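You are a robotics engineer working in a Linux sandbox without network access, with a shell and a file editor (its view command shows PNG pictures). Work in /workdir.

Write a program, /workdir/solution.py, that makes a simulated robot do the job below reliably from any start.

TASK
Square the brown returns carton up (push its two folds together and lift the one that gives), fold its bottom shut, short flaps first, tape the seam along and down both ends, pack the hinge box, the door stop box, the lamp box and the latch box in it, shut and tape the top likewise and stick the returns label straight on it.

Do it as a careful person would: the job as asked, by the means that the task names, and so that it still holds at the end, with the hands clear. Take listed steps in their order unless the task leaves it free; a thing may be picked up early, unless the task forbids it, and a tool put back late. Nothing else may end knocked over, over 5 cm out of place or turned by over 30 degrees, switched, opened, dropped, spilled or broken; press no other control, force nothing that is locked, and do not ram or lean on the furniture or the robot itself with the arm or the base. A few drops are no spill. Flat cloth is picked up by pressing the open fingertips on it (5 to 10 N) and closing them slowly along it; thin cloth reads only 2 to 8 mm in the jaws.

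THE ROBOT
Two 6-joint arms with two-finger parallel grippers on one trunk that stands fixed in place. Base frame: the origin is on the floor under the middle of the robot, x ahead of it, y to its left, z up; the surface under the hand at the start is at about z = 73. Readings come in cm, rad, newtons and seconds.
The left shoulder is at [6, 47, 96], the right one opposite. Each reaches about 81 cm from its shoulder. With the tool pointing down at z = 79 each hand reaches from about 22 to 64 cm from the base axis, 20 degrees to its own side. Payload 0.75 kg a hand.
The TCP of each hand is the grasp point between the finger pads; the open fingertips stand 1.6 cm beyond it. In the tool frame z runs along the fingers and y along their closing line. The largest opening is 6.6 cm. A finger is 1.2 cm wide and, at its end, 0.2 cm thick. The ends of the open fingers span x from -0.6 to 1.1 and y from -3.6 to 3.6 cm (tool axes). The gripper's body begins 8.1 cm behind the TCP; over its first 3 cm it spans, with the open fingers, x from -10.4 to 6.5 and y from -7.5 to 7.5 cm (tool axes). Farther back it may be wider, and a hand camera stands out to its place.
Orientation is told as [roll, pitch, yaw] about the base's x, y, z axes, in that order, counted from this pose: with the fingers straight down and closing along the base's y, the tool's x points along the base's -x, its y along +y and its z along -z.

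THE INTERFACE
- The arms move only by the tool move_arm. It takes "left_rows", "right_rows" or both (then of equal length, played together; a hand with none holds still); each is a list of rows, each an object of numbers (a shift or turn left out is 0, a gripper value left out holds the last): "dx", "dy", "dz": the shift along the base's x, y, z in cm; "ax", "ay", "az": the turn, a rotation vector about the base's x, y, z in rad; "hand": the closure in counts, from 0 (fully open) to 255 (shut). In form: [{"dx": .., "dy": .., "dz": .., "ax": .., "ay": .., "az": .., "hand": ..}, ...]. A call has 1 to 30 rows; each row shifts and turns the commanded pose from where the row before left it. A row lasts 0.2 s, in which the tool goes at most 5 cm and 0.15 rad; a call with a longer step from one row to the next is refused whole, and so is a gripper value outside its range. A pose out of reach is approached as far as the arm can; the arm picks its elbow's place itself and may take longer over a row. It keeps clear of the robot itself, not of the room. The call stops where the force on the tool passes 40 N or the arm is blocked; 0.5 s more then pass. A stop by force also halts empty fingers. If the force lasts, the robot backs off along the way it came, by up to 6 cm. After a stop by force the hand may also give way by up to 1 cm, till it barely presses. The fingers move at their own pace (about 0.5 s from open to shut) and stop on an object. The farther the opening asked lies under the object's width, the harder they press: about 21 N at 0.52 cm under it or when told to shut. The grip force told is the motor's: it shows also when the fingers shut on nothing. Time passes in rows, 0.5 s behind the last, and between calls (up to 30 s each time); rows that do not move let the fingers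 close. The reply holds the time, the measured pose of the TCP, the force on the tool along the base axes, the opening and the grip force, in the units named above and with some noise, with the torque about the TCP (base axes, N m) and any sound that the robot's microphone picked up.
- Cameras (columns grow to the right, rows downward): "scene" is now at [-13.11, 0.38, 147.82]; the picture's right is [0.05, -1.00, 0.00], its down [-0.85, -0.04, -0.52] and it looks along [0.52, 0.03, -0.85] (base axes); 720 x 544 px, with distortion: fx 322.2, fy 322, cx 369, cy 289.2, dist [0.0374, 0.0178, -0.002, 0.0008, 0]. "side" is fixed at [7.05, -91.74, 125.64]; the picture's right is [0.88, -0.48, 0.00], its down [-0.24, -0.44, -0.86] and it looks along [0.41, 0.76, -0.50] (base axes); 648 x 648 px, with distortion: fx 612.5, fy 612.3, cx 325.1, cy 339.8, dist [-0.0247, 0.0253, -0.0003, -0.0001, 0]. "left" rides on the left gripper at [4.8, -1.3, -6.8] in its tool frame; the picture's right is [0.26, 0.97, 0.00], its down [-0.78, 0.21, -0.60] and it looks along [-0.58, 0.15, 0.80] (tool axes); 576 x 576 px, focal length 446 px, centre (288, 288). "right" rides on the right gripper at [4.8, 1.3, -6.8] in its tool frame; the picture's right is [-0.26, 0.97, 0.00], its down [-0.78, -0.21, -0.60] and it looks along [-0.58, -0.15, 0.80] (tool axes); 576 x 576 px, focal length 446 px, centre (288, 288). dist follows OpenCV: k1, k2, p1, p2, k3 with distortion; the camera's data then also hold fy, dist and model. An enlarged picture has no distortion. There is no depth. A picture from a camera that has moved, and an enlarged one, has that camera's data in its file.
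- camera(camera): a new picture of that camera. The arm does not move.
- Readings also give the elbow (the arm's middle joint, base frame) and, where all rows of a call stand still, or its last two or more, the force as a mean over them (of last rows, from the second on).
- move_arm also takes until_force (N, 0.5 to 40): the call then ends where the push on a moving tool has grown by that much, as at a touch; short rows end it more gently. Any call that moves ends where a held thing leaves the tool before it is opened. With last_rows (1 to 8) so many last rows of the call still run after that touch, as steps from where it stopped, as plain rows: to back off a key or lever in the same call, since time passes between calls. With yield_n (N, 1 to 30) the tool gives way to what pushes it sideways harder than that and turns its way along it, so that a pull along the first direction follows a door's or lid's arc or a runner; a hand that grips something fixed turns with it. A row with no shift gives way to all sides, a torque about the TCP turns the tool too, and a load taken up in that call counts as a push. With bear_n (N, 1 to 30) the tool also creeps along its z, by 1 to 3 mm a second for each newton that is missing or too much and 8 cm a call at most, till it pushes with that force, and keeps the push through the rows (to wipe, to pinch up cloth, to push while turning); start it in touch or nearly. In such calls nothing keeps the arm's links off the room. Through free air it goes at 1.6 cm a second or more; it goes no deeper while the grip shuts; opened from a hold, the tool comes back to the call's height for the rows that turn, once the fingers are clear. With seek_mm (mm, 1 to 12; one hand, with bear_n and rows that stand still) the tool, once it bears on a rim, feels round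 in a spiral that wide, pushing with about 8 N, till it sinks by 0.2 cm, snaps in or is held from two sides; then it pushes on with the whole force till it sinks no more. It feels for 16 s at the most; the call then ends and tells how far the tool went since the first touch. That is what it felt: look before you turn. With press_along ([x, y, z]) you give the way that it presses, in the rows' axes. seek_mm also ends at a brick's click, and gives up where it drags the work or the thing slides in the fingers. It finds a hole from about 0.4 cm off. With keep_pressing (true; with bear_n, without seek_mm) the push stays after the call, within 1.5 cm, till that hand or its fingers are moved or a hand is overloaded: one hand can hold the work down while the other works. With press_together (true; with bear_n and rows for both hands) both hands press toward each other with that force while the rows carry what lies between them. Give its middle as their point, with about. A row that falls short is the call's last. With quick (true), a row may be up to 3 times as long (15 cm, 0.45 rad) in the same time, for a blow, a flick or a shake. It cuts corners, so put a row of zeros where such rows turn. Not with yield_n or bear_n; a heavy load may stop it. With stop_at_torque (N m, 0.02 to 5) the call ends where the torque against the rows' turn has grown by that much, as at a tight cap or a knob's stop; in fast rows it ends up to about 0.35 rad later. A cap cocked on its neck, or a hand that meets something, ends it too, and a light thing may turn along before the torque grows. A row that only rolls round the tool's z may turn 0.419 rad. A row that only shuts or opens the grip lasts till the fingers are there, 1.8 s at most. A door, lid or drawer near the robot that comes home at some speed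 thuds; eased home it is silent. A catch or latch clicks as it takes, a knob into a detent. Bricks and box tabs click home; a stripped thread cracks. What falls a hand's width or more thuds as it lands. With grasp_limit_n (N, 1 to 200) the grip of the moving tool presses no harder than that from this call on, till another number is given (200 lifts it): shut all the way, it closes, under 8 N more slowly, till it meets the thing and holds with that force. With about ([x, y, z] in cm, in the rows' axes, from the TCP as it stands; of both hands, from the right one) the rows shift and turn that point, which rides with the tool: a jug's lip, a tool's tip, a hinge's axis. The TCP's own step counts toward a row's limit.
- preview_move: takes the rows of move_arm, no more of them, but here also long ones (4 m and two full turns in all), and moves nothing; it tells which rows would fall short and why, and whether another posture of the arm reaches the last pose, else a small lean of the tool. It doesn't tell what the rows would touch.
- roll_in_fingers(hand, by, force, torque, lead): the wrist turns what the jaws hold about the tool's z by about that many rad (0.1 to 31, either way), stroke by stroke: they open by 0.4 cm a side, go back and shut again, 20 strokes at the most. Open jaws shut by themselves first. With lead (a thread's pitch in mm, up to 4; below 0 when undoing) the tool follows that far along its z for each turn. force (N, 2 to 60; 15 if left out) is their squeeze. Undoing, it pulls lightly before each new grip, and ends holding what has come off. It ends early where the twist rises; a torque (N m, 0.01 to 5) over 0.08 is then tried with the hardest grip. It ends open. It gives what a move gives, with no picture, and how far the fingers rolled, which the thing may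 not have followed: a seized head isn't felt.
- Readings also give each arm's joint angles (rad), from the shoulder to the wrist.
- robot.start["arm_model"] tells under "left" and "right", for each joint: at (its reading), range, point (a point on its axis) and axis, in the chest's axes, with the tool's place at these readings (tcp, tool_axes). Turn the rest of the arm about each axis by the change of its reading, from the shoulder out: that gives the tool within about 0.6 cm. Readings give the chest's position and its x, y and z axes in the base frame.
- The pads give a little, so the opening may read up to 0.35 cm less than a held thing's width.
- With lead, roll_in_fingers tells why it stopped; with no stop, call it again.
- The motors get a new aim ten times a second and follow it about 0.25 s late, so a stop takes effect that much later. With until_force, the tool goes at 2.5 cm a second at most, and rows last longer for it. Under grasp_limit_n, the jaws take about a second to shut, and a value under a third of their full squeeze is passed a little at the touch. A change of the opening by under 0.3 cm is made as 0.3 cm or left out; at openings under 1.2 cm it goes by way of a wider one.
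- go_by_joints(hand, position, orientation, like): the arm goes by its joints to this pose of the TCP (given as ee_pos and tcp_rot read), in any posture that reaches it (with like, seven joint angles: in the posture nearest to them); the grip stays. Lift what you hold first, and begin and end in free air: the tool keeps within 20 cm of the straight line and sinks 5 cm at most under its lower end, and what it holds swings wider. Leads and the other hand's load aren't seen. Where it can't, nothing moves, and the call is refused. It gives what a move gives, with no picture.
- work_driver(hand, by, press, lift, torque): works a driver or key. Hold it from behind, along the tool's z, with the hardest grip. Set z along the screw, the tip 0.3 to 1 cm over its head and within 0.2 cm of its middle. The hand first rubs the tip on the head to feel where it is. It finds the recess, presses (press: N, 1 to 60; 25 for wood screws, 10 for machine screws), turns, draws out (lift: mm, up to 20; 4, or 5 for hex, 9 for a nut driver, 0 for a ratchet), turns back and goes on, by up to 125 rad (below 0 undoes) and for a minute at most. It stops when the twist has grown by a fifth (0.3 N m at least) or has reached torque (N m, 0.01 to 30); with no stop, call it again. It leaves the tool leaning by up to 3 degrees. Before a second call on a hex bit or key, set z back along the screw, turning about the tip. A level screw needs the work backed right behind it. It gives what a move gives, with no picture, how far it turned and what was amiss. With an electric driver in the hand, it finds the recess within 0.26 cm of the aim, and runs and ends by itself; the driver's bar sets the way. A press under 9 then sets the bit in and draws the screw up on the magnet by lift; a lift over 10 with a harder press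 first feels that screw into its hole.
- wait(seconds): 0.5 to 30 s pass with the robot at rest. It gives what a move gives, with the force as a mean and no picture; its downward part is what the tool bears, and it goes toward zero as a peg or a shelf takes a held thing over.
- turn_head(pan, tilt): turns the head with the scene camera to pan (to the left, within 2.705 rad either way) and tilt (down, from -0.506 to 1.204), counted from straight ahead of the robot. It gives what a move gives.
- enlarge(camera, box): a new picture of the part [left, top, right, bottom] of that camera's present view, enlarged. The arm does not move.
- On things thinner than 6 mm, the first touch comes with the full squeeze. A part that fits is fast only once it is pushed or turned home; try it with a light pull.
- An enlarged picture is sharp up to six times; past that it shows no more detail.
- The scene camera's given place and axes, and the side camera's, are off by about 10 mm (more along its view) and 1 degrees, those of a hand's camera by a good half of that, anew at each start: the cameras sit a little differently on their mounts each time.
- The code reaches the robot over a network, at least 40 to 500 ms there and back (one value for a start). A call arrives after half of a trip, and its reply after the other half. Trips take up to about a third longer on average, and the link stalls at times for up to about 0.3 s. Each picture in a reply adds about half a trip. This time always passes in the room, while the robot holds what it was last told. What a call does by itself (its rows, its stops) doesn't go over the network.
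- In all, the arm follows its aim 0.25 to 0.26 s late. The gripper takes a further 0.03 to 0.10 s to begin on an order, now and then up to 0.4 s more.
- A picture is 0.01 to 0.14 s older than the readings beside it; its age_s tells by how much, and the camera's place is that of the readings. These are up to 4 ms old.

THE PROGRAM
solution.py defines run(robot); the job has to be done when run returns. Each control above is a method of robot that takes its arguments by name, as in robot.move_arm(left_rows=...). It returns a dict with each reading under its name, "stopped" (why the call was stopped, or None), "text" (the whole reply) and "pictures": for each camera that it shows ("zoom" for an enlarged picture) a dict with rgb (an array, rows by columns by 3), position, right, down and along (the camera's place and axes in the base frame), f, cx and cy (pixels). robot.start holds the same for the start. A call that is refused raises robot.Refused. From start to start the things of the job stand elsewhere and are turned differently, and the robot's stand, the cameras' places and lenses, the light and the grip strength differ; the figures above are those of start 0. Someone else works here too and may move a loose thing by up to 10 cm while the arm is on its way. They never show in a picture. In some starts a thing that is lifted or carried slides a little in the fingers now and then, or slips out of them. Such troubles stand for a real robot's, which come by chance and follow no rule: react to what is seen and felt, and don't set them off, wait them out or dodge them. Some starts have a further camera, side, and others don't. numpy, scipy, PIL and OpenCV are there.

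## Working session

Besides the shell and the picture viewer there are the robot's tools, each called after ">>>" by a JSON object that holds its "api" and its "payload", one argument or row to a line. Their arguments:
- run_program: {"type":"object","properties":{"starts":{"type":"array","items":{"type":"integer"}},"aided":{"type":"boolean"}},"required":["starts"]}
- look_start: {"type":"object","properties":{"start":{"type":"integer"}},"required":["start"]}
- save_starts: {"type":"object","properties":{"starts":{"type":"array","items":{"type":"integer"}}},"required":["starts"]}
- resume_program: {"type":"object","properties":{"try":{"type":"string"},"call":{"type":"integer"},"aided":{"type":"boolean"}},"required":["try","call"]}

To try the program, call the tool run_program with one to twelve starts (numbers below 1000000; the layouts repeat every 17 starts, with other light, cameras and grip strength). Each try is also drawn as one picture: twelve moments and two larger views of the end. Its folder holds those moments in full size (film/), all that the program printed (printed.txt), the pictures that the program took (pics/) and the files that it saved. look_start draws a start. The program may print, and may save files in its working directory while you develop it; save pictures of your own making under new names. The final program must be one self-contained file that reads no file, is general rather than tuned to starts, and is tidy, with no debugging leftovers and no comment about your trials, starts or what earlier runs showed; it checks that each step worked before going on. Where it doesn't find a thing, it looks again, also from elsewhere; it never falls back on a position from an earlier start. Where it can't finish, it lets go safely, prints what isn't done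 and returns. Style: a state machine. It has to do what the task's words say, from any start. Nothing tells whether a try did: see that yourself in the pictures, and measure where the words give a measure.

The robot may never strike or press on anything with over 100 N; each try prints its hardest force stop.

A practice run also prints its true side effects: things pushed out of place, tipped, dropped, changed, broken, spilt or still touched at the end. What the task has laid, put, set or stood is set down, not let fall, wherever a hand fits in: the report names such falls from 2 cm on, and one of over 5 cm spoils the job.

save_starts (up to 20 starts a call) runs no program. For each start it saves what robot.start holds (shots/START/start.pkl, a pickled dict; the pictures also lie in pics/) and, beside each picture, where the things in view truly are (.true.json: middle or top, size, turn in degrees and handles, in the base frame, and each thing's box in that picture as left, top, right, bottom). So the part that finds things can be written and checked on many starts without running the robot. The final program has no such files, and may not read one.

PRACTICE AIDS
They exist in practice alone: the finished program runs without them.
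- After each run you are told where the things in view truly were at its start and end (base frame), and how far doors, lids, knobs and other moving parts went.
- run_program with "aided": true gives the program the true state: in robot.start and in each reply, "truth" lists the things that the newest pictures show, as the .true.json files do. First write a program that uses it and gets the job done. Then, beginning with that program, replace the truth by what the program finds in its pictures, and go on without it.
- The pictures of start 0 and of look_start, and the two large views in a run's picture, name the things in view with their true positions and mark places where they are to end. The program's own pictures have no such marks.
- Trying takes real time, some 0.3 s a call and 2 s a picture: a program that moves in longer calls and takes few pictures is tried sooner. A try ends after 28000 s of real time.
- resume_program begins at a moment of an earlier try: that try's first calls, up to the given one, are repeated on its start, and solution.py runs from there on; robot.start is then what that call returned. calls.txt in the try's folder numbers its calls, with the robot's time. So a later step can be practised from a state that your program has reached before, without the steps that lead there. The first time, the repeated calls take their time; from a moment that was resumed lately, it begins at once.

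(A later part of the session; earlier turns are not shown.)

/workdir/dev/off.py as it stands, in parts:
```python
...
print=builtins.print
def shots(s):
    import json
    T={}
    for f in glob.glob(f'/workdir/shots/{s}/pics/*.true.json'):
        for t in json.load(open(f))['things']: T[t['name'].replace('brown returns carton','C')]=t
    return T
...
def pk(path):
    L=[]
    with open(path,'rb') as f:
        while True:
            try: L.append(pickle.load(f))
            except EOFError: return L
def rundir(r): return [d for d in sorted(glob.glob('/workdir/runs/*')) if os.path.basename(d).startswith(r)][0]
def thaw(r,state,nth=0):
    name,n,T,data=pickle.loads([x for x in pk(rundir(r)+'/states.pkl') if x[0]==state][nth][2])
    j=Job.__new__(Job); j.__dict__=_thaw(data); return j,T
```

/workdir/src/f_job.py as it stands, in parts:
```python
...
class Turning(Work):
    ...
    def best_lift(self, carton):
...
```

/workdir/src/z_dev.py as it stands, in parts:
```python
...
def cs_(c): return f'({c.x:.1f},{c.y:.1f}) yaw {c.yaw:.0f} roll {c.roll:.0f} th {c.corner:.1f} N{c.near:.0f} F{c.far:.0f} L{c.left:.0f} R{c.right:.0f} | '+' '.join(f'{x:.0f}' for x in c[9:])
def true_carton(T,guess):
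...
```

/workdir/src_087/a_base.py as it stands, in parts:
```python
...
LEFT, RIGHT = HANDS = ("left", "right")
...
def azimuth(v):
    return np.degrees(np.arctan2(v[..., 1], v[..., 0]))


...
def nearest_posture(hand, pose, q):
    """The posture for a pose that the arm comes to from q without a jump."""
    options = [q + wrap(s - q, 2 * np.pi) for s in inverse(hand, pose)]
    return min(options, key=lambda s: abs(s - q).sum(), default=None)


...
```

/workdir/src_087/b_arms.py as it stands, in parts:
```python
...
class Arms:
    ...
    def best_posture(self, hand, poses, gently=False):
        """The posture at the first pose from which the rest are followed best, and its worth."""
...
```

```bash
cd /workdir; cat src/f_job.py src/g_main.py
```

```text
SQUEEZE = Pose(np.array([0, -4.5, -5.3]), np.eye(3))


class Turning(Work):
    """Turns the taped carton over in two quarter turns."""

    def end_hold(self, hand, twist, gap=0.0):
        """A hand's fingertips square on its end wall, in the frame between the two hands."""
        sign, az = (-1, 0) if hand == LEFT else (1, 180)
        return tip(sign * (LONG / 2 + CARD + gap) * X, turn(X, twist) @ tool(az, 84))

    def lying(self, carton):
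        return carton.but(x=PINCH_X, roll=-90)

    def quarter_turn(self, carton):
        """The frames between the hands from where the carton stands to where it lies."""
        start, end = carton.lid @ SQUEEZE, self.lying(carton).lid @ SQUEEZE
        return [start] + [start.toward(end, f).shifted(6 * Z) for f in np.linspace(0, 1, 7)] + [end]

    def best_twist(self, hand, way):
        """The room that a hand has on the way in its best twist, and that twist."""
        blocks, best = self.others(), (-99, 0)
        for twist in (75, 90, 45, 0, -30):
            poses = [way[0] @ self.end_hold(hand, twist, 3)] + [f @ self.end_hold(hand, twist) for f in way]
            best = max(best, (self.arms.room(hand, poses + [poses[-1].back(3)], blocks, 4), twist))
            if best[0] > 1.5:
                break
        return best

    def turning_room(self, carton):
        way = self.quarter_turn(carton)
        rim = way[0].local(outline(carton.blocks()))
        return min(gap_between(np.concatenate([f.at(rim) for f in way]), self.others() + FURNITURE[1:]),
                   *(self.best_twist(hand, way)[0] for hand in HANDS))

    def lay_on_side(self):
        """Both hands take the carton between them and lay it down with its open end toward the robot."""
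        arms, carton = self.arms, self.look(place=5, yaw=10)
        places = [carton.but(x=43.5, y=self.home.y + aside, yaw=yaw) for yaw in (-86, -92) for aside in (2, -1, 5)]
        goal = self.best("turn the carton", places, self.turning_room, enough=1.3)
        if self.turning_room(carton) < min(self.turning_room(goal), 1.3) - 0.7 and not carton.lies_at(goal, 1, 3):
            self.shove(goal)
            return self.lay_on_side
        way = self.quarter_turn(carton)
        twist = {hand: self.best_twist(hand, way)[1] for hand in HANDS}
        for hand in HANDS:
            arms.grip(hand, 4)
            self.travel(hand, [way[0] @ self.end_hold(hand, twist[hand], 3)]
                        + [f @ self.end_hold(hand, twist[hand]) for f in way])
        self.unmoved()
        way = self.quarter_turn(self.carton)
        arms.reach(**{hand: way[0] @ self.end_hold(hand, twist[hand], 0.8) for hand in HANDS})
        arms.carry_between([way[0]] * 9, 7)
        if abs(norm(arms.pose(LEFT).p - arms.pose(RIGHT).p) - LONG - 2 * CARD - 3.2) > 1.8:
            raise Trouble("the carton is not between the hands")
        arms.carry_between(way[:1] + between(way[0], way[1:-1], 0.8, 0.09), 7)
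        self.carton, self.stage = self.lying(self.carton).turned_over(), PACKING
        down = Pose(level(arms.middle(), way[-1].p[2] - 0.7), way[-1].R)
        arms.carry_between([Pose(arms.middle(), down.R).toward(down, f) for f in np.linspace(0, 1, 12)], 7)
        arms.glide(**{hand: arms.pose(hand).back(4) for hand in HANDS})
        self.park()
        return self.set_upright

    def lift_by_flap(self, carton, skew, roll):
        """The right hand's way from before the upper flap of the lying carton to where it has stood the carton up."""
        def edge(c):
            return Pose(c.flap(FAR).at((0, FLAP / 2, 0)), c.pose.R)

        start, end = edge(carton), edge(carton.but(roll=0, far=0).at_place_of(self.home))
        pinch = tip(start.p + 2.6 * carton.m, tool(carton.yaw + 90 + skew, 90, roll))
        held = start.inverse() @ pinch.turned(carton.e, -15, pinch.p)
        hang = [start.toward(end, f).shifted((2 + 3.5 * sin(180 * f)) * Z) @ held for f in np.linspace(0.15, 1, 7)]
        return [(start @ held).back(5), start @ held] + hang + [end @ held]

    def best_lift(self, carton):
        blocks, best = self.others(), (-99, None)
        for skew, roll in itertools.product((-15, -30, 0, -45), (-90, 90)):
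            way = self.lift_by_flap(carton, skew, roll)
            best = max(best, (self.arms.room(RIGHT, way, blocks, 4) - 1, way), key=lambda b: b[0])
            if best[0] > 1.5:
                break
        return best

    def set_upright(self):
        """Pinches the upper flap, lets the carton hang by it and sets it down with its open end up."""
        arms, carton = self.arms, self.look(place=5, yaw=10, roll=15, flaps=10)
        if abs(carton.roll - 90) > 20:
            raise Trouble("the carton does not lie on its side")
        room, way = self.best_lift(carton)
        if room < -1.8:
            raise Trouble("there is no room to stand the carton up")
        arms.grip(RIGHT, 4)
        self.travel(RIGHT, way)
        self.unmoved()
        arms.reach(right=way[1])
        if arms.grip(RIGHT, 0) < 0.05:
            raise Trouble("the upper flap is not in the fingers")
        arms.glide(right=way[2:-1], step=1.5, twist=0.07)
        arms.reach(right=way[-1], step=0.7)
        self.carton = carton.but(roll=0).at_place_of(self.home)
        arms.grip(RIGHT, 4)
        arms.rise(RIGHT, 6)
        self.park(RIGHT)
        if abs(self.look(place=4, yaw=10, roll=10, flaps=15).roll) > 10:
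            raise Trouble("the carton does not stand upright")
        return self.pack


SLOTS = ((0.7, 1, 5), (-6.6, 1, 28), (-6.6, -1, 28), (0.7, -1, 5))
SLOT_ROLL, BOX_GRIP = 16, 10


class Packing(Work):
    """Packs the boxes with the right hand; the left one brings them within its reach."""

    @property
    def due(self):
        return next(name for name in BOXES if name not in self.packed)

    def box_grasp(self, box, flip, tilt, along=0.0):
        foot = box.pose.p[2] - box.half[2]
        up = max(2.4 if foot < BENCH + 0.2 else 2.9, 2 * box.half[2] - 1.8)
        return Pose(level(box.pose.at(along * X), foot + up), tool(azimuth(box.pose.R[:, 0]) + flip, tilt))

    def grasp_room(self, hand, grasp):
        blocks = self.others(self.due) + self.carton.blocks()
        return self.arms.room(hand, [grasp.shifted(8 * Z), grasp], blocks, self.box_opening())

    def box_opening(self):
        return min(2 * self.boxes[self.due].half[1] + 1.8, JAW)

    def right_grasp(self, box):
        """The room for the right hand's better grasp of a box, and that grasp."""
        grasps = [self.box_grasp(box, flip, SLOTS[len(self.packed)][2]) for flip in (0, 180)]
        return max(((self.grasp_room(RIGHT, grasp), grasp) for grasp in grasps), key=lambda b: b[0])

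    def pack(self):
        if len(self.packed) == len(BOXES):
            self.park()
            self.stage = TOP
            return self.fold_short_flaps
        if not self.look(place=3, yaw=8, flaps=8).lies_at(self.home, 3.5, 10):
            return self.take_far_flap
        if max(self.carton.near, self.carton.far) > 1.2:
            return self.spread_flap
        box = self.boxes[self.due] = self.eyes.box(self.due, self.boxes[self.due])
        return self.stow if self.right_grasp(box)[0] > 0.5 else self.hand_over

    def pick_box(self, hand, grasp):
        arms, name = self.arms, self.due
        box = self.boxes[name]
        arms.grip(hand, self.box_opening())
        self.travel(hand, [grasp.shifted(8 * Z), grasp])
        if norm(self.eyes.box(name, box).pose.p - box.pose.p) > 0.8:
            raise Trouble(f"the {name} has been moved")
        arms.reach(**{hand: grasp.shifted(3.5 * Z)})
        arms.reach(**{hand: grasp}, step=1)
        if abs(arms.grip(hand, 0, BOX_GRIP) - 2 * box.half[1] + 0.15) > 0.5:
            raise Trouble(f"the {name} is not in the fingers")
        arms.carry(hand, [*grasp.local(box.pose.p), 3.5])
        self.box_taken = grasp
        arms.glide(**{hand: grasp.shifted(8 * Z)}, step=1.5)

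    def put_box(self, hand, pose, gap):
        arms = self.arms
        if arms.opening(hand) < 2 * self.boxes[self.due].half[1] - 0.7:
            raise Trouble(f"the {self.due} has slipped out")
        arms.glide(**{hand: pose.shifted(Z)}, step=1.2, until_force=22)
        arms.settle(hand)
        arms.glide(**{hand: Push(pose, -2 * Z)}, step=0.4)
        arms.grip(hand, arms.opening(hand) + gap)
        arms.carry(hand)

    def put_box_back(self, hand):
        self.travel(hand, [self.box_taken.shifted(7 * Z), self.box_taken], self.due, gently=True)
        self.put_box(hand, self.box_taken, 2)
        self.arms.glide(**{hand: self.box_taken.shifted(8 * Z)})

    def hand_over(self):
        """Sets the box down between the tray and the carton, where the right hand can take it as it needs to."""
        arms, name = self.arms, self.due
        box = self.boxes[name]

        def leant(lean, *how):
            grasp = self.box_grasp(box, *how)
            return grasp.turned(box.pose.R[:, 0], lean, grasp.p)

        hand, lean, *how = self.best(
            f"take the {name}", list(itertools.product(HANDS, (0, 9, -9), (0, 180), (22, 10, 0, 36), (0, 1, -1))),
            lambda o: self.grasp_room(o[0], leant(*o[1:])), lambda o: abs(o[1]) / 20 + abs(o[4]) / 4 + abs(o[3] - 22) / 100, 0.8)
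        held, blocks = box.pose.inverse() @ leant(0, *how), self.others(name) + self.carton.blocks()
        spots = [block((x, y, BENCH + box.half[2]), 2 * box.half, az - how[0] + (0 if hand == LEFT else 180))
                 for x in np.arange(32, 48, 2.5) for y in np.arange(-9, 12, 2.5) for az in (-60, -85, -110)]
        spot = self.best(f"set the {name} down", [s for s in spots if gap_between(outline([s]), blocks) > 1.5],
                         lambda s: min(self.grasp_room(hand, s.pose @ held), self.right_grasp(s)[0]),
                         lambda s: 0.03 * norm(s.pose.p[:2] - (34, 0)), 1.5)
        put = spot.pose @ held
        self.pick_box(hand, leant(lean, *how))
        self.travel(hand, [put.shifted(7 * Z), put], name, gently=True)
        self.put_box(hand, put, 2)
        self.boxes[name] = spot
        arms.glide(**{hand: put.shifted(8 * Z)})
        self.park(hand)
        return self.pack

    def way_in(self, box, grasp):
        """The right hand's way down between the flaps: it leans, so that its body stays in the middle."""
        carton, (along, side, tilt) = self.carton, SLOTS[len(self.packed)]
        R = turn(carton.e, side * SLOT_ROLL) @ tool(carton.yaw + 180, tilt)
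        up = grasp.p[2] - box.pose.p[2] + box.half[2]
        height = BENCH + 2 * CARD + up * cos(SLOT_ROLL) + box.half[1] * sin(SLOT_ROLL)
        seat = Pose(level(carton.pose.p + along * carton.e + 9.4 * (R[:, 2] @ carton.m) * carton.m, height), R)
        edges = np.array([carton.flap(f).at((0, FLAP / 2, 0)) for f in (NEAR, FAR)]).mean(0)
        off = (edges - carton.pose.p) @ carton.m
        low, high = np.sort([seat.at((3, y, -8.1))[2] for y in (-7.5, 7.5)])
        steps = ((0, BENCH + 22 + up - height), (0.8, edges[2] + 1.2 - low), (0.8, edges[2] - 1.3 - low),
                 (-0.8, edges[2] + 1 - high), (-0.8, edges[2] - 1.3 - high))
        return [seat.shifted((off + side * aside) * carton.m + rise * Z) for aside, rise in steps] + [seat]

    def stow(self):
        arms, name = self.arms, self.due
        box = self.boxes[name]
        grasp = self.right_grasp(box)[1]
        self.pick_box(RIGHT, grasp)
        self.travel(RIGHT, self.way_in(box, grasp), name, gently=True)
        self.look(place=3, yaw=8, flaps=6)
        way = self.way_in(box, grasp)
        arms.reach(right=way[0])
        arms.glide(right=way[1:-1], step=1.2, until_force=22)
        self.put_box(RIGHT, way[-1], 1.3)
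        arms.glide(right=way[-2::-1], step=1.5)
        self.packed.append(name)
        del self.boxes[name]
        return self.pack


LABEL_ACROSS, LABEL_BITE = -3.9, 1.5
FACE = CARD / 2 + 0.1


class Labelling(Work):
    """Peels the label with the left hand, lays it on the near top flap and presses it on."""

    def label_poses(self, skew, roll):
        """The left hand pinching the label's free edge on the feeder, and holding it over its place."""
        R = tool(0, 58, roll) @ turn(Y, skew)
        bite = (LABEL_BITE - LABEL[0] / 2) * X
        return self.label @ tip(bite, R), self.carton.lid @ tip(bite + (-0.3, LABEL_ACROSS, FACE + 1.2), R)

    def label_room(self, option):
        pinch, lay = self.label_poses(*option)
        blocks = self.others("label")
        return min(self.arms.room(LEFT, [pinch.back(4), pinch.back(2), pinch.shifted(12 * Z)], blocks + self.carton.blocks(), 3),
                   self.arms.room(LEFT, [lay.shifted(10 * Z), lay, lay.shifted(-5 * self.carton.e)], blocks, 0))

    def peel_label(self):
        arms = self.arms
        self.label = self.eyes.label(self.label)
        self.label_grasp = self.best("take the label", list(itertools.product((0, 15, -15, 30, -30), (90, -90))),
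                                     self.label_room, lambda option: abs(option[0]) / 60, 1)
        pinch, _ = self.label_poses(*self.label_grasp)
        before = pinch.shifted(-4 * self.label.R[:, 0] + 1.5 * Z)
        arms.grip(LEFT, 3)
        self.travel(LEFT, [before, pinch, pinch.shifted(12 * Z)])
        arms.reach(left=pinch.shifted(-2.5 * self.label.R[:, 0]))
        arms.reach(left=pinch, step=0.7)
        arms.grip(LEFT, 0)
        arms.glide(left=pinch.shifted(12 * Z), step=0.5)
        arms.carry(LEFT, [(0, 0, 5, 4.5), (0, 0, 9, 4.5)])
        self.label_off = True
        return self.lay_label

    def dab(self, s, t, z=0.0):
        return tip(self.carton.lid.at((s, LABEL_ACROSS + t, FACE + z)), tool(self.carton.yaw + 180, 8))

    def lay_label(self):
        """The right hand pins the label's far end down before the left one lets go of the near end."""
        arms = self.arms
        lay = self.label_poses(*self.label_grasp)[1]
        self.travel(LEFT, [lay.shifted(11 * Z), lay], "label", gently=True)
        e = self.look(place=3, yaw=8).e
        lay = self.label_poses(*self.label_grasp)[1]
        arms.reach(left=lay.shifted(9 * Z))
        self.eyes.held_label(lay.shifted(9 * Z))
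        arms.reach(left=lay, step=0.7)
        self.eyes.held_label(lay)
        arms.carry(LEFT)
        arms.grip(RIGHT, 0)
        self.travel(RIGHT, [self.dab(4, 0, 6), self.dab(4, 0)], "label")
        arms.reach(right=self.dab(4, 0, 1))
        arms.press(RIGHT, self.dab(4, 0), -7 * Z)
        arms.grip(LEFT, 1.7)
        arms.glide(left=lay.shifted(-5 * e + 0.5 * Z), step=0.5)
        arms.glide(left=lay.shifted(-10 * e + 8 * Z))
        arms.glide(right=self.dab(4, 0, 2))
        self.park(LEFT)
        return self.press_label

    def press_label(self):
        """Dabs the label on: along its middle first, and then along both edges."""
        arms = self.arms
        for opening, stations in ((0, (2, 0, -2, -4.5)), (5.2, (-4.5, -2.2, 0, 2.2, 4.5))):
            arms.grip(RIGHT, opening)
            for s in stations:
                arms.glide(right=[self.dab(s, 0, 1.5), self.dab(s, 0, 0.5)], step=1.5)
                arms.press(RIGHT, self.dab(s, 0), -6 * Z)
                arms.glide(right=self.dab(s, 0, 1.5))
        arms.rise(RIGHT, 6)
        self.park()
        self.look(place=2, yaw=5)
        return None


MOST_VISITS, MOST_TROUBLES = 16, 24
LEFT_TO_DO = ("squaring the carton up and shutting and taping its bottom", "turning it over", "packing the boxes",
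              "shutting and taping its top", "sticking the label on")


class Job(Opening, Shutting, Taping, Turning, Packing, Labelling):
    """The state machine: each state does one step, checks it and names the next state."""

    def survey(self):
        for hand in HANDS:
            self.arms.travel(hand, PARK[hand], [block((45, 0, 80), (40, 160, 14))])
        self.eyes.calibrate()
        self.find_things()
        self.carton = self.eyes.find_flat_carton()
        return self.drag_flat

    def find_things(self):
        gun = self.eyes.gun(self.gun)
        if self.gun_home is None or self.gun is not None and self.gun_in_place:
            self.gun_home = gun
        self.gun, self.tray = gun, self.eyes.tray()
        self.boxes = {name: self.eyes.box(name, self.boxes.get(name)) for name in BOXES if name not in self.packed}
        if not self.label_off:
            self.label = self.eyes.label(self.label)

    def withdraw(self, hand):
        """Draws a hand a little way back from whatever it touches."""
        arms, pose = self.arms, self.arms.pose(hand)
        arms.take_stock(hand)
        if 0.05 < arms.opening(hand) < 1 and not len(arms.load[hand]):
            arms.grip(hand, 3)
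        space = Space(hand, arms.carried(hand), FURNITURE + self.others() + self.carton.blocks())
        away = unit(level(pose.p - self.carton.pose.p))
        starts = pose.back(4), pose.shifted(4 * Z), pose.shifted(3 * away), pose.shifted(-3 * away)
        ways = [[start, raised(hand, start, 8, arms.posture(hand))] for start in starts]

        def cramped(way):
            postures = follow(hand, arms.posture(hand), way)
            if postures is None or joint_room(postures).min() < -0.03:
                return np.inf
            return np.maximum(1 - space.gaps(postures)[1], 0).sum((1, 2)).mean()

        way = min(ways, key=cramped)
        if np.isfinite(cramped(way)) and space.room(arms.posture(hand)) < 3:
            arms.move(**{hand: way}, step=1, until_force=25)

    def recover(self):
        """Puts down what the hands hold, takes them away and goes on from how things are seen to stand."""
        arms = self.arms
        if self.carton is None:
            return self.survey
        self.withdraw(RIGHT)
        self.withdraw(LEFT)
        if self.label_off and len(arms.load[LEFT]):
            return self.lay_label
        if self.gun is None and arms.opening(RIGHT) > 1:
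            self.park(LEFT)
            self.put_gun_back()
        for hand in HANDS:
            if len(arms.load[hand]) and self.stage == PACKING and arms.opening(hand) > 2:
                self.put_box_back(hand)
            arms.carry(hand)
        self.park()
        self.find_things()
        self.carton = self.eyes.carton_anyhow(self.carton)
        return self.next_step()

    def next_step(self):
        carton = self.carton
        lying = abs(abs(carton.roll) - 90) < 45
        if self.stage == LABELLING:
            return self.press_label if self.label_off else self.peel_label
        if self.stage == PACKING and abs(carton.roll) > 135:
            self.carton, self.stage = carton.turned_over(), TURNING
        elif self.stage == TURNING and lying:
            self.carton, self.stage = carton.turned_over(), PACKING
        elif self.stage == BOTTOM and not -45 < carton.roll < 135:
            self.carton = carton.turned_over()
        if self.stage == TURNING:
            return self.lay_on_side
        if lying:
            return self.set_upright if carton.corner > 55 else self.push_out if carton.corner > 10 else self.drag_flat
        if self.stage == PACKING:
            return self.pack
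        if min(carton.near, carton.far) > 35:
            return self.hold_long_flaps
        return self.hold_far_flap if carton.far > 35 else self.fold_short_flaps

    def step(self, state):
        try:
            return state()
        except Trouble as trouble:
            print(f"{state.__name__}: {trouble}")
            self.troubles += 1
            return self.recover
```

```bash
cd /workdir; cat src/z_dev.py; cat dev/mx.py; cat sm.sh lg.sh last.sh; cat dev/off.py dev/tc.py
```

```text
# ================================================================ dev only
import pickle, builtins, traceback, warnings, os, time
warnings.filterwarnings('ignore')
np.set_printoptions(precision=1,suppress=True,linewidth=220)
_log=open('log.txt','w')
def print(*a,**k):
    _log.write(' '.join(map(str,a))+'\n'); _log.flush()
class Spy:
    "counts calls, keeps the newest truth, stores pictures' truth"
    def __init__(s,robot):
        s.robot=robot; s.Refused=robot.Refused; s.start=robot.start; s.T={}; s.last={}; s.n=0; s.t=robot.start.get('t',0); s.note(robot.start); s.state=''; s.reply=robot.start
    def note(s,r):
        s.t=r.get('t',s.t)
        if 'left_ee_pos' in r: s.reply=r
        if r.get('truth') and r.get('pictures'):
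            s.last={t['name'].replace('brown returns carton','C'):t for t in r['truth']}; s.T.update(s.last)
    def __getattr__(s,name):
        if name.startswith('__'): raise AttributeError(name)
        def f(**k):
            s.n+=1; r=getattr(s.robot,name)(**k); s.note(r)
            if name in('camera','enlarge'):
                with open('shots.pkl','ab') as o: pickle.dump(dict(n=s.n,state=s.state,call=name,args=k,truth=r.get('truth'),reply={a:b for a,b in s.reply.items() if a.startswith(('left_','right_'))}),o)
                return r
            ex=[l for l in r['text'].split('\n') if l and not l.startswith(('t:','left_','right_','chest','head ','head:','left joints','right joints','stops so far','hardest press'))]
            if ex: print(f'   ! {s.n} {s.t}',str(ex)[:200])
            if FILM and s.state in FILM and name=='move_arm':
                j=s.job; j.arms.reply=r; snap(s,j.carton.lid.p,FILM[s.state],CAM); c,up=true_carton(s.last,j.carton); print('      ~',cs_(c),f'up {up:.1f}')
            if TRACE and s.state in TRACE and name!='wait':
                a=s.job.arms; a.reply=r
                for h in HANDS:
                    if h+'_rows' in k or k.get('hand')==h: st(a,h)
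            return r
        return f
RENAME={}; FILM={}; CAM='side'; TRACE=(); STOP=None; RESUME=None; HOOK={}
def st(a,h,tag=''):
    print(f'  {tag} n={a.robot.n} t={a.robot.t} {h[0]} p{a.pose(h).p} err{a.error(h)} P{a.goal[h].force} F{a.force(h)} w{a.opening(h)}')
def _proj(c,P):
    P=np.asarray(P,float)-c['position']; return np.array([c['f']*(P@c['right'])/(P@c['along'])+c['cx'],c['f']*(P@c['down'])/(P@c['along'])+c['cy']])
def snap(robot,P,rad=20,cam='side'):
    if not hasattr(Spy,'cams'): Spy.cams={}
    if cam not in Spy.cams:
        try: Spy.cams[cam]=robot.camera(camera=cam)['pictures'][cam]
        except robot.Refused: Spy.cams[cam]=None
    if Spy.cams[cam] is None: return snap(robot,P,rad,'scene')
    c=Spy.cams[cam]; uv=_proj(c,P); s=c['f']*rad/np.linalg.norm(np.array(P)-c['position']); H,W=c['rgb'].shape[:2]
    return robot.enlarge(camera=cam,box=[int(max(0,uv[0]-1.32*s)),int(max(0,uv[1]-s)),int(min(W,uv[0]+1.32*s)),int(min(H,uv[1]+s))])
def cs_(c): return f'({c.x:.1f},{c.y:.1f}) yaw {c.yaw:.0f} roll {c.roll:.0f} th {c.corner:.1f} N{c.near:.0f} F{c.far:.0f} L{c.left:.0f} R{c.right:.0f} | '+' '.join(f'{x:.0f}' for x in c[9:])
def true_carton(T,guess):
    "the model fitted to the true parts; gives the carton and its height above resting"
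    best=None; W=('front','back','left','right')
    for flip,spun in itertools.product((0,1),(0,1)):
        w=list(W)
        if flip: w[:2]=w[1::-1]
        if spun: w=[w[1],w[0],w[3],w[2]]
        ends=('top','bottom') if flip else('bottom','top')
        names=['C' if x=='front' else f'C {x} wall' for x in w]+[f'C {x} {e} flap' for e in ends for x in w]
        v=np.array(guess,float)
        for k,f in(('C left wall',0),('C right wall',0),('C back wall',1)):
            if k in T: v[4]=180-T[k]['now'] if f!=flip else T[k]['now']
        for i,k in enumerate(names[4:]):
            if k in T: v[5+i]=T[k]['now']
        idx=[i for i,k in enumerate(names) if k in T]
        if len(idx)<3: return guess,0
        P=np.array([T[names[i]]['centre'] for i in idx])
        def f(x): return np.r_[(carton_panels(np.r_[x[:4],v[4:]])[0][idx]+x[4]*Z-P).ravel(),1e-3*(x[2:4]-v[2:4])]
        r=least_squares(f,np.r_[v[:4],0]); cost=r.cost+1e-3*(abs(wrap(r.x[2]-guess.yaw))+abs(wrap(r.x[3]-guess.roll)))
        if best is None or cost<best[0]: best=cost,Carton(*r.x[:2],wrap(r.x[2]),wrap(r.x[3]),*v[4:]),r.x[4]
    return best[1:]
def true_gun(t,G0):
    c,h=np.array(t['centre']),np.array(t['handles'][0])
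    def f(x):
        G=exp(x)@G0; u=G[:,0]
        return np.r_[(G@[9.35,1.8,0]-(c-h))/.06,(np.degrees(np.arccos(np.clip(G[2,2],-1,1)))-t['tilt'])/.4,(u[1]*cos(t['yaw'])-u[0]*sin(t['yaw']))/.01,x/.15]
    return Pose(h,exp(least_squares(f,np.zeros(3)).x)@G0)
class TrueEyes:
    def __init__(s,arms): s.arms=arms
    @property
    def robot(s): return s.arms.robot
    def see(s,P,rad,name):
        snap(s.robot,P,rad,'scene')
        if name not in s.robot.last: s.robot.camera(camera='scene')
        if name not in s.robot.T: raise Trouble(name+' is not in view')
        return s.robot.T[name]
    def carton(s,guess,**doubts):
        snap(s.robot,guess.pose.p,24,'scene'); c,up=true_carton(s.robot.last,guess); print(f'    carton n={s.robot.n}',cs_(c),f'up {up:.1f}'); return c
    def calibrate(s):
        r,a=s.robot,s.arms
        for pan,tilt in((0.9,1.1),(-0.9,1.1),(0,1.0),(-0.2,0.9)):
            a.call('turn_head',pan=pan,tilt=tilt); a.wait(); r.enlarge(camera='scene',box=[0,0,720,544])
        Spy.cams={'scene':r.camera(camera='scene')['pictures']['scene']}
        for h,ps in((RIGHT,((38,-42,92,0),(47,-22,100,10),(36,-10,90,10))),(LEFT,((38,30,92,0),(46,12,100,35),(34,-10,93,55)))):
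            a.grip(h,0)
            for *p,tilt in ps:
                p=np.array(p,float); z=tool(azimuth(p-SHOULDER[h]),tilt)[:,2]; R=axes(z,np.cross(Z,p-(-12,0,148)))
                a.travel(h,tip(p,R),[block((45,0,77),(40,160,8))]); snap(r,p,8,'scene')
            a.travel(h,PARK[h],[block((45,0,77),(40,160,8))])
    def carton_anyhow(s,guess): return s.carton(guess)
    def taped_end(s,c): s.robot.camera(camera='right'); return True
    def taped_seam(s,c): return True
    def held_label(s,p): snap(s.robot,p.at((0,0,5)),12,'scene')
    def find_flat_carton(s): return s.carton(Carton(42,-22,-90,**FLAT))
    def gun(s,near=None):
        t=s.see((43,-55,76) if near is None else near.at((9,0,0)),20,'blue tape gun'); return Pose(level(t['handles'][0],BENCH+GUN_HEIGHT),turn(Z,t['yaw']))
    def held_gun(s,guess): return true_gun(s.see(guess.at((12,0,0)),17,'blue tape gun'),guess.R)
    def tray(s):
        t=s.see((37,17,74),20,'spares tray'); return Pose(level(t['centre'],BENCH),turn(Z,t['yaw']))
    def label(s,near=None):
        t=s.see((54,12,80) if near is None else near.p,16,'returns label'); return Pose(np.array(t['centre']),turn(Z,t['yaw']+90))
    def box(s,name,near=None):
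        t=s.see((37,17,76) if near is None else near.pose.p,16 if near is None else 10,name); return block(t['centre'],BOXES[name],t['yaw'])
if 'Eyes' not in globals(): Eyes=TrueEyes
def run(robot):
    robot=Spy(robot)
    if RESUME:
        name,robot.n,robot.T,data=pickle.loads(RESUME); job=Job.__new__(Job); job.__dict__=_thaw(data); name=RENAME.get(name,name); job.arms.robot=robot; robot.reply=job.arms.reply; [job.__dict__.setdefault(k,v) for k,v in Job(robot).__dict__.items()]
    else: name='survey'; job=Job(robot)
    robot.job=job; state=getattr(job,name); counts={}
    try:
        while state:
            name=robot.state=state.__name__; counts[name]=counts.get(name,0)+1
            job.arms.robot=None; job.arms.reply={k:v for k,v in job.arms.reply.items() if k not in('pictures','truth','arm_model')}
            with open('states.pkl','ab') as o: pickle.dump((name,robot.n,pickle.dumps((name,robot.n,robot.T,_freeze(job.__dict__)))),o)
            job.arms.robot=robot
            print(f'== {name} n={robot.n} t={robot.t}')
            if STOP and STOP(name,job) or counts[name]>LOOPS or job.troubles>TROUBLES: break
            if name in HOOK: HOOK[name](job)
            state=job.step(state) if RECOVER else state()
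    except Exception:
        print('FAILED',''.join(traceback.format_exc().splitlines(True)[-7:])); snap(robot,(40,-15,85),34)
        for h in HANDS: st(job.arms,h)
LOOPS=5; RECOVER=False; TROUBLES=8
import io
class _P(pickle.Pickler):
    def persistent_id(s,o):
        return o.__name__ if isinstance(o,type) and globals().get(o.__name__) is o and o.__module__==Pose.__module__ else None
class _U(pickle.Unpickler):
    def persistent_load(s,n): return globals()[n]
def _freeze(o):
    b=io.BytesIO(); _P(b).dump(o); return b.getvalue()
def _thaw(b): return _U(io.BytesIO(b)).load()
# mx.py [RUN STATE [NTH]] : solution.py = src/* + dev/cfg.py; with RUN, prepared for resuming at that state. EYES=1 uses the real eyes
import sys,glob,pickle,os
fs=[f for f in sorted(glob.glob('/workdir/src/*.py')) if os.environ.get('EYES') or '/d_' not in f]
s=''.join(open(f).read() for f in fs)+open('/workdir/dev/cfg.py').read()
if len(sys.argv)>2:
    d=[d for d in sorted(glob.glob('/workdir/runs/*')) if os.path.basename(d).startswith(sys.argv[1])][0]; L=[]
    with open(d+'/states.pkl','rb') as f:
        while True:
            try: L.append(pickle.load(f))
            except EOFError: break
    name,n,b=[x for x in L if x[0]==sys.argv[2]][int(sys.argv[3]) if len(sys.argv)>3 else 0]
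    s+=f'\nRESUME={b!r}\n'; print('resume',os.path.basename(d),'call',n)
open('/workdir/solution.py','w').write(s); compile(s,'s','exec')
#!/bin/bash
# sm.sh [RUN] : troubles and last state of all tries of a run
R=${1:-$(ls runs | tail -1 | cut -c1-3)}; date +%d.%H:%M
for d in runs/${R}_*; do echo "## $d $(grep -a '^==' $d/log.txt | tail -1)"; grep -a -n -v '^ \|^==' $d/log.txt | cut -c1-${W:-130} | head -${N:-9}; done
#!/bin/bash
# lg.sh [RUN] : logs of all tries of the newest run (env G= grep pattern, N= last lines, W= width)
R=${1:-$(ls runs | tail -1 | cut -c1-3)}; date +%d.%H:%M
for d in runs/${R}_*; do echo "## $d"; grep -a "${G:-.}" $d/log.txt | tail -n ${N:-200} | cut -c1-${W:-170}; done
#!/bin/bash
# last.sh [cols] [width]: print log of the newest run and montage its pictures
D=${D:-$(ls -d runs/* | tail -1)}; echo $D; date
[ -z "$Q" ] && cut -c1-${W:-200} $(find $D -name log.txt)
python3 -c "import cv2,numpy;cv2.imwrite(\"v/a.png\",numpy.zeros((8,8,3),numpy.uint8))"
F=$(ls $D/pics/*.png | grep "${G:-zoom}"); [ -n "$F" ] && python3 mont.py v/a.png ${1:-4} ${2:-480} $F
# offline: load the program's modules with a stub robot
import glob,pickle,os,sys,tempfile
os.chdir(tempfile.mkdtemp())
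exec(''.join(open(f).read() for f in sorted(glob.glob('/workdir/src/*.py')) if os.environ.get('EYES') or '/d_' not in f))
print=builtins.print
def shots(s):
    import json
    T={}
    for f in glob.glob(f'/workdir/shots/{s}/pics/*.true.json'):
        for t in json.load(open(f))['things']: T[t['name'].replace('brown returns carton','C')]=t
    return T
class Stub:
    class Refused(Exception): pass
    def __init__(s,n=0): s.start=pickle.load(open(f'/workdir/shots/{n}/start.pkl','rb'))
def pk(path):
    L=[]
    with open(path,'rb') as f:
        while True:
            try: L.append(pickle.load(f))
            except EOFError: return L
def rundir(r): return [d for d in sorted(glob.glob('/workdir/runs/*')) if os.path.basename(d).startswith(r)][0]
def thaw(r,state,nth=0):
    name,n,T,data=pickle.loads([x for x in pk(rundir(r)+'/states.pkl') if x[0]==state][nth][2])
    j=Job.__new__(Job); j.__dict__=_thaw(data); return j,T
# true camera from the truth boxes of cuboid things
exec(open('/workdir/dev/off.py').read())
import json
from PIL import Image
def loadpic(path):
    c=json.load(open(path.replace('.png','.json')))
    for k in('position','right','down','along','dist'):
        if k in c: c[k]=np.array(c[k],float)
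    c['rgb']=np.array(Image.open(path).convert('RGB')); return c
def cpose(c): return Pose(c['position'],Rotation.from_matrix(np.stack([c['right'],c['down'],c['along']],1)).as_matrix())
def cproj(c,x,P):
    L=(cpose(c)@Pose(x[:3],exp(x[3:]))).local(P); u,v=L[...,0]/L[...,2],L[...,1]/L[...,2]
    if 'dist' in c:
        k1,k2,p1,p2,k3=c['dist'];r2=u*u+v*v;g=1+k1*r2+k2*r2*r2
        u,v=u*g+2*p1*u*v+p2*(r2+2*u*u),v*g+p1*(r2+2*v*v)+2*p2*u*v
    return np.stack([c['f']*u+c['cx'],c.get('fy',c['f'])*v+c['cy']],-1)
C8=np.array(list(itertools.product((-1,1),repeat=3)))
def runpics(d,cams=('scene',)):
    "pictures of a run with their records"
    S=pk(d+'/shots.pkl'); F=sorted(glob.glob(d+'/pics/*.png'),key=lambda f:int(os.path.basename(f).split('_')[0]))[-len(S):]
    return [(f,s) for f,s in zip(F,S) if s['args']['camera'] in cams]
if __name__=='__main__':
    np.set_printoptions(precision=2)
    for d in sorted(glob.glob('/workdir/runs/071*'))[:2]:
        rows=[]
        for f,s in runpics(d)[:12]:
            c=loadpic(f)
            for t in s['truth'] or []:
                if t['name'] in list(BOXES)+['returns label','spares tray','label feeder'] and 'box' in t and min(t['box'])>1 and t['box'][2]<718 and t['box'][3]<544:
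                    rows.append((c,block(t['centre'],t['size'],t['yaw']),np.array(t['box']),t['name']))
        def res(x):
            out=[]
            for c,b,box,_ in rows:
                uv=cproj(c,x,b.pose.at(C8*b.half)); out.append(np.r_[uv.min(0),uv.max(0)]-box)
            return np.array(out)
        r=least_squares(lambda x:np.r_[res(x).ravel(),x[:3]/1,x[3:]/.02],np.zeros(6),loss='soft_l1')
        print(d,len(rows),r.x[:3],np.degrees(r.x[3:]))
        for row_,e in list(zip(rows,res(r.x)))[:14]: print('  ',row_[3],round(row_[0]['f']),e.round(1))
```

```bash
cd /workdir; for s in 0 2 8 3 16; do d=$(ls -d runs/088_start${s} runs/088_start${s}_* 2>/dev/null | head -1); echo "## $d"; grep -a -A9 '== set_upright' $d/log.txt | head -12 | cut -c1-220; done; ls runs | tail -9
```

```text
## runs/088_start0
== set_upright n=303 t=414.8
    carton n=304 (46.4,-21.3) yaw -90 roll 90 th 87.9 N1 F0 L-1 R1 | 90 90 90 90 up -0.0
    carton n=309 (46.4,-21.3) yaw -90 roll 90 th 87.9 N1 F0 L1 R1 | 90 90 90 90 up -0.0
   ! 313 431.1 ['stopped in row 3 (right hand): the force on the tool passed its limit at 40 N (the readings are from after the stop); the commanded pose is now the measured one']
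set_upright: a move ended early: stopped in row 3 (right hand): the force on the tool passed its limit at 40 N (the readings are from after the stop); the commanded pose is now the measured one
== recover n=313 t=431.1
    carton n=324 (42.3,-27.9) yaw -58 roll 0 th 87.9 N1 F5 L1 R1 | 90 90 90 90 up 0.0
== pack n=324 t=434.2
    carton n=325 (42.3,-27.9) yaw -58 roll 0 th 87.9 N1 F5 L1 R1 | 90 90 90 90 up 0.0
== take_far_flap n=325 t=434.2
## runs/088_start2
== set_upright n=374 t=534.1
    carton n=375 (45.4,-16.2) yaw -92 roll 90 th 90.3 N1 F-0 L-1 R0 | 90 90 90 90 up 0.0
    carton n=380 (45.4,-16.2) yaw -92 roll 90 th 90.3 N1 F-0 L0 R0 | 90 90 90 90 up -0.0
   ! 384 550.9 ['stopped in row 2 (right hand): the force on the tool passed its limit at 50 N (the readings are from after the stop); the commanded pose is now the measured one']
set_upright: a move ended early: stopped in row 2 (right hand): the force on the tool passed its limit at 50 N (the readings are from after the stop); the commanded pose is now the measured one
== recover n=384 t=550.9
    carton n=395 (33.2,-49.5) yaw -2 roll 148 th 89.9 N1 F90 L90 R90 | 1 -32 0 0 up -3.5
== lay_on_side n=395 t=553.2
    carton n=396 (33.2,-49.5) yaw -2 roll -32 th 90.1 N-32 F1 L0 R0 | 90 1 90 90 up -3.5
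lay_on_side: the right arm has no free way to [ 30. -60.  98.]
## runs/088_start8
== set_upright n=338 t=452.5
    carton n=339 (44.9,-12.7) yaw -98 roll 90 th 91.1 N0 F0 L-1 R1 | 90 90 90 90 up 0.0
    carton n=344 (44.9,-12.7) yaw -98 roll 90 th 91.1 N1 F0 L-1 R1 | 90 90 90 90 up -0.0
   ! 348 468.8 ['stopped in row 3 (right hand): the force on the tool passed its limit at 48 N (the readings are from after the stop); the commanded pose is now the measured one']
set_upright: a move ended early: stopped in row 3 (right hand): the force on the tool passed its limit at 48 N (the readings are from after the stop); the commanded pose is now the measured one
== recover n=348 t=468.8
    carton n=359 (49.6,-11.9) yaw -50 roll 90 th 91.1 N1 F-47 L-1 R1 | 90 90 90 90 up -0.0
== set_upright n=359 t=473.2
    carton n=360 (49.6,-11.9) yaw -50 roll 90 th 91.1 N1 F-47 L-1 R1 | 90 90 90 90 up -0.0
    carton n=364 (49.6,-11.9) yaw -50 roll 90 th 91.1 N1 F-47 L-1 R1 | 90 90 90 90 up -0.0
   ! 367 488.8 ['stopped in row 28 (right hand): the force on the tool passed its limit at 40 N (the readings are from after the stop); the commanded pose is now the measured one']
set_upright: a move ended early: stopped in row 28 (right hand): the force on the tool passed its limit at 40 N (the readings are from after the stop); the commanded pose is now the measured one
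## runs/088_start3
== set_upright n=380 t=502.4
    carton n=381 (46.3,-15.7) yaw -91 roll 90 th 90.1 N0 F-1 L1 R0 | 90 90 90 90 up 0.0
    carton n=386 (46.3,-15.7) yaw -91 roll 90 th 90.1 N1 F-1 L1 R0 | 90 90 90 90 up -0.0
    carton n=395 (36.6,-29.1) yaw -56 roll 0 th 90.1 N0 F-6 L1 R0 | 90 90 90 90 up 0.0
== pack n=395 t=524.5
    carton n=396 (36.6,-29.1) yaw -56 roll 0 th 90.1 N0 F-6 L1 R0 | 90 90 90 90 up 0.0
== hand_over n=397 t=524.5
== pack n=416 t=556.3
    carton n=417 (36.6,-29.1) yaw -56 roll 0 th 90.1 N0 F-6 L1 R0 | 90 90 90 90 up 0.0
== stow n=418 t=556.3
## runs/088_start16
== set_upright n=379 t=515.9
    carton n=380 (43.2,-18.3) yaw -93 roll 90 th 90.2 N1 F-0 L-0 R0 | 90 90 90 90 up -0.0
    carton n=385 (43.2,-18.4) yaw -93 roll 90 th 90.2 N1 F-0 L-0 R0 | 90 90 90 90 up -0.0
    carton n=396 (36.5,-23.7) yaw -58 roll 0 th 90.2 N1 F-3 L-0 R0 | 90 90 90 90 up 0.0
== pack n=396 t=538.9
    carton n=397 (36.5,-23.7) yaw -58 roll 0 th 90.2 N1 F-3 L-0 R0 | 90 90 90 90 up 0.0
== hand_over n=398 t=538.9
== pack n=414 t=564.5
    carton n=415 (36.5,-23.7) yaw -58 roll 0 th 90.2 N1 F-3 L-0 R0 | 90 90 90 90 up 0.0
== stow n=416 t=564.5
087_start14
088_start0
088_start1
088_start11
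088_start16
088_start2
088_start3
088_start6
088_start8
```

```bash
cd /workdir; cat > dev/t5.py <<'E'
exec(open('/workdir/dev/off.py').read())
np.set_printoptions(precision=2,suppress=True,linewidth=200)
for r in ('088_start0','088_start2','088_start8','088_start3','088_start16'):
    j,T=thaw(r,'set_upright'); 
    S=[s for s in pk(rundir(r)+'/shots.pkl') if s['state']=='set_upright']
    c,_=true_carton({t['name'].replace('brown returns carton','C'):t for t in S[0]['truth']},j.carton); j.carton=c
    room,way=j.best_lift(c)
    print(r,cs_(c),'room',room, 'az',azimuth(way[1].R[:,2])-c.yaw-90)
    q,_=j.arms.best_posture(RIGHT,way)
    for p in way:
        q=nearest_posture(RIGHT,p,q); print('   ',p.p,q)
E
python3 dev/t5.py
```

```text
088_start0 (46.4,-21.3) yaw -90 roll 90 th 87.9 N1 F0 L-1 R1 | 90 90 90 90 room 2.6312542811188275 az -15.504089833653097
    [ 29.3  -19.94  91.83] [ 1.43  0.36  2.21 -1.33  1.43  0.92]
    [ 33.97 -21.22  90.58] [ 1.28  0.39  2.22 -1.46  1.34  0.95]
    [ 35.86 -21.44  94.09] [ 1.18  0.19  2.18 -1.34  1.15  0.51]
    [ 37.59 -21.68  95.21] [ 1.07  0.11  2.09 -1.13  1.03  0.09]
    [ 39.27 -21.94  95.82] [ 0.96  0.11  1.96 -0.86  1.   -0.36]
    [ 40.92 -22.22  95.8 ] [ 0.85  0.17  1.8  -0.61  1.08 -0.75]
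    [ 42.53 -22.52  95.17] [ 0.77  0.28  1.62 -0.42  1.22 -1.07]
    [ 44.13 -22.85  94.06] [ 0.7   0.42  1.42 -0.31  1.42 -1.32]
    [ 45.72 -23.19  92.72] [ 0.64  0.6   1.17 -0.24  1.64 -1.52]
    [ 45.72 -23.19  90.72] [ 0.64  0.62  1.21 -0.24  1.59 -1.51]
088_start2 (45.4,-16.2) yaw -92 roll 90 th 90.3 N1 F-0 L-1 R0 | 90 90 90 90 room 2.4185064278550414 az -15.504089833653083
    [ 28.3  -13.95  91.85] [ 1.47  0.49  1.94 -1.26  1.51  0.81]
    [ 32.93 -15.37  90.6 ] [ 1.35  0.51  1.97 -1.36  1.42  0.83]
    [ 34.95 -16.42  94.1 ] [ 1.25  0.31  1.99 -1.25  1.24  0.46]
    [ 36.8  -17.45  95.22] [ 1.14  0.22  1.94 -1.07  1.12  0.08]
    [ 38.61 -18.49  95.82] [ 1.03  0.19  1.85 -0.83  1.08 -0.33]
    [ 40.37 -19.56  95.8 ] [ 0.91  0.23  1.72 -0.6   1.14 -0.71]
    [ 42.1  -20.65  95.17] [ 0.81  0.31  1.57 -0.42  1.26 -1.04]
    [ 43.81 -21.76  94.06] [ 0.72  0.44  1.38 -0.31  1.44 -1.3 ]
    [ 45.53 -22.89  92.72] [ 0.65  0.6   1.16 -0.24  1.65 -1.52]
    [ 45.53 -22.89  90.72] [ 0.65  0.62  1.2  -0.24  1.6  -1.5 ]
088_start8 (44.9,-12.7) yaw -98 roll 90 th 91.1 N0 F0 L-1 R1 | 90 90 90 90 room 2.230050361028346 az -15.504089833653083
    [28.16 -8.58 91.77] [ 1.48  0.66  1.6  -1.18  1.64  0.68]
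    [ 32.61 -10.48  90.52] [ 1.37  0.66  1.67 -1.25  1.54  0.71]
    [ 34.68 -11.01  94.03] [ 1.3   0.49  1.68 -1.14  1.4   0.37]
    [ 36.57 -11.53  95.16] [ 1.21  0.41  1.64 -0.99  1.29  0.04]
    [ 38.41 -12.07  95.77] [ 1.11  0.39  1.55 -0.79  1.26 -0.31]
    [ 40.21 -12.64  95.76] [ 1.01  0.43  1.42 -0.59  1.31 -0.65]
    [ 41.97 -13.23  95.14] [ 0.92  0.52  1.25 -0.42  1.43 -0.96]
    [ 43.72 -13.85  94.05] [ 0.84  0.66  1.02 -0.3   1.62 -1.22]
    [ 45.46 -14.49  92.72] [ 0.77  0.87  0.68 -0.22  1.89 -1.45]
    [ 45.46 -14.49  90.72] [ 0.77  0.87  0.74 -0.21  1.83 -1.43]
088_start3 (46.3,-15.7) yaw -91 roll 90 th 90.1 N0 F-1 L1 R0 | 90 90 90 90 room 2.6601363702980945 az -15.504089833653097
    [ 29.13 -13.69  91.91] [ 1.45  0.49  1.94 -1.28  1.49  0.8 ]
    [ 33.77 -15.06  90.66] [ 1.33  0.51  1.96 -1.38  1.4   0.82]
    [ 35.67 -16.17  94.15] [ 1.24  0.31  1.97 -1.26  1.23  0.44]
    [ 37.4  -17.24  95.26] [ 1.13  0.23  1.93 -1.07  1.11  0.07]
    [ 39.09 -18.33  95.86] [ 1.02  0.2   1.84 -0.83  1.08 -0.34]
    [ 40.73 -19.44  95.83] [ 0.9   0.23  1.71 -0.6   1.13 -0.72]
    [ 42.35 -20.58  95.19] [ 0.8   0.32  1.56 -0.42  1.26 -1.04]
    [ 43.95 -21.74  94.07] [ 0.72  0.44  1.38 -0.31  1.44 -1.3 ]
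    [ 45.54 -22.92  92.72] [ 0.65  0.61  1.16 -0.24  1.65 -1.52]
    [ 45.54 -22.92  90.72] [ 0.65  0.62  1.2  -0.24  1.6  -1.5 ]
088_start16 (43.2,-18.3) yaw -93 roll 90 th 90.2 N1 F-0 L-0 R0 | 90 90 90 90 room 1.8760038336354543 az -15.504089833653097
    [ 26.17 -15.72  91.86] [ 1.52  0.46  2.01 -1.2   1.54  0.85]
    [ 30.77 -17.24  90.61] [ 1.39  0.47  2.05 -1.31  1.45  0.88]
    [ 33.12 -17.35  94.11] [ 1.29  0.28  2.03 -1.22  1.28  0.49]
    [ 35.28 -17.48  95.23] [ 1.18  0.21  1.96 -1.05  1.16  0.11]
    [ 37.39 -17.63  95.83] [ 1.07  0.2   1.84 -0.83  1.12 -0.29]
    [ 39.46 -17.8   95.81] [ 0.96  0.26  1.68 -0.6   1.18 -0.67]
    [ 41.5  -18.    95.17] [ 0.86  0.36  1.49 -0.42  1.31 -0.99]
    [ 43.52 -18.22  94.06] [ 0.78  0.52  1.26 -0.3   1.5  -1.25]
    [ 45.54 -18.45  92.72] [ 0.72  0.72  0.95 -0.23  1.75 -1.47]
    [ 45.54 -18.45  90.72] [ 0.72  0.73  1.   -0.23  1.7  -1.46]
```

```bash
cd /workdir; for s in "0 308 325" "2 379 396" "8 343 350" "3 385 392"; do set -- $s; echo "## $1"; awk -v a=$2 -v b=$3 '$1+0>=a && $1+0<=b' runs/088_start$1/calls.txt | cut -c1-150 | head -12; done; ls runs/088_start0 runs/088_start0/film
```

```text
## 0
308 421.4 s go_by_joints
309 421.5 s enlarge
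310 422.8 s move_arm
311 423.7 s move_arm
312 430.0 s move_arm
313 431.1 s move_arm
314 432.1 s move_arm
315 434.2 s go_by_joints
316 434.3 s enlarge
317 434.4 s enlarge
318 434.6 s camera
319 434.8 s enlarge
## 2
379 541.0 s go_by_joints
380 541.2 s enlarge
381 542.6 s move_arm
382 543.6 s move_arm
383 549.9 s move_arm
384 550.9 s move_arm
385 553.2 s go_by_joints
386 553.4 s enlarge
387 553.6 s camera
388 553.9 s enlarge
389 554.1 s camera
390 554.3 s enlarge
## 8
343 459.2 s go_by_joints
344 459.4 s enlarge
345 460.7 s move_arm
346 461.6 s move_arm
347 467.8 s move_arm
348 468.8 s move_arm
349 469.8 s move_arm
350 471.5 s go_by_joints
## 3
385 509.0 s go_by_joints
386 509.1 s enlarge
387 510.3 s move_arm
388 511.3 s move_arm
389 517.5 s move_arm
390 518.6 s move_arm
391 519.4 s move_arm
392 521.2 s move_arm
runs/088_start0:
calls.txt
film
film.png
log.txt
pics
printed.txt
shots.pkl
solution.py
states.pkl

runs/088_start0/film:
00_0s.png
01_29s.png
02_47s.png
03_86s.png
04_115s.png
05_162s.png
06_203s.png
07_273s.png
08_343s.png
09_460s.png
10_544s.png
11_631s.png
```

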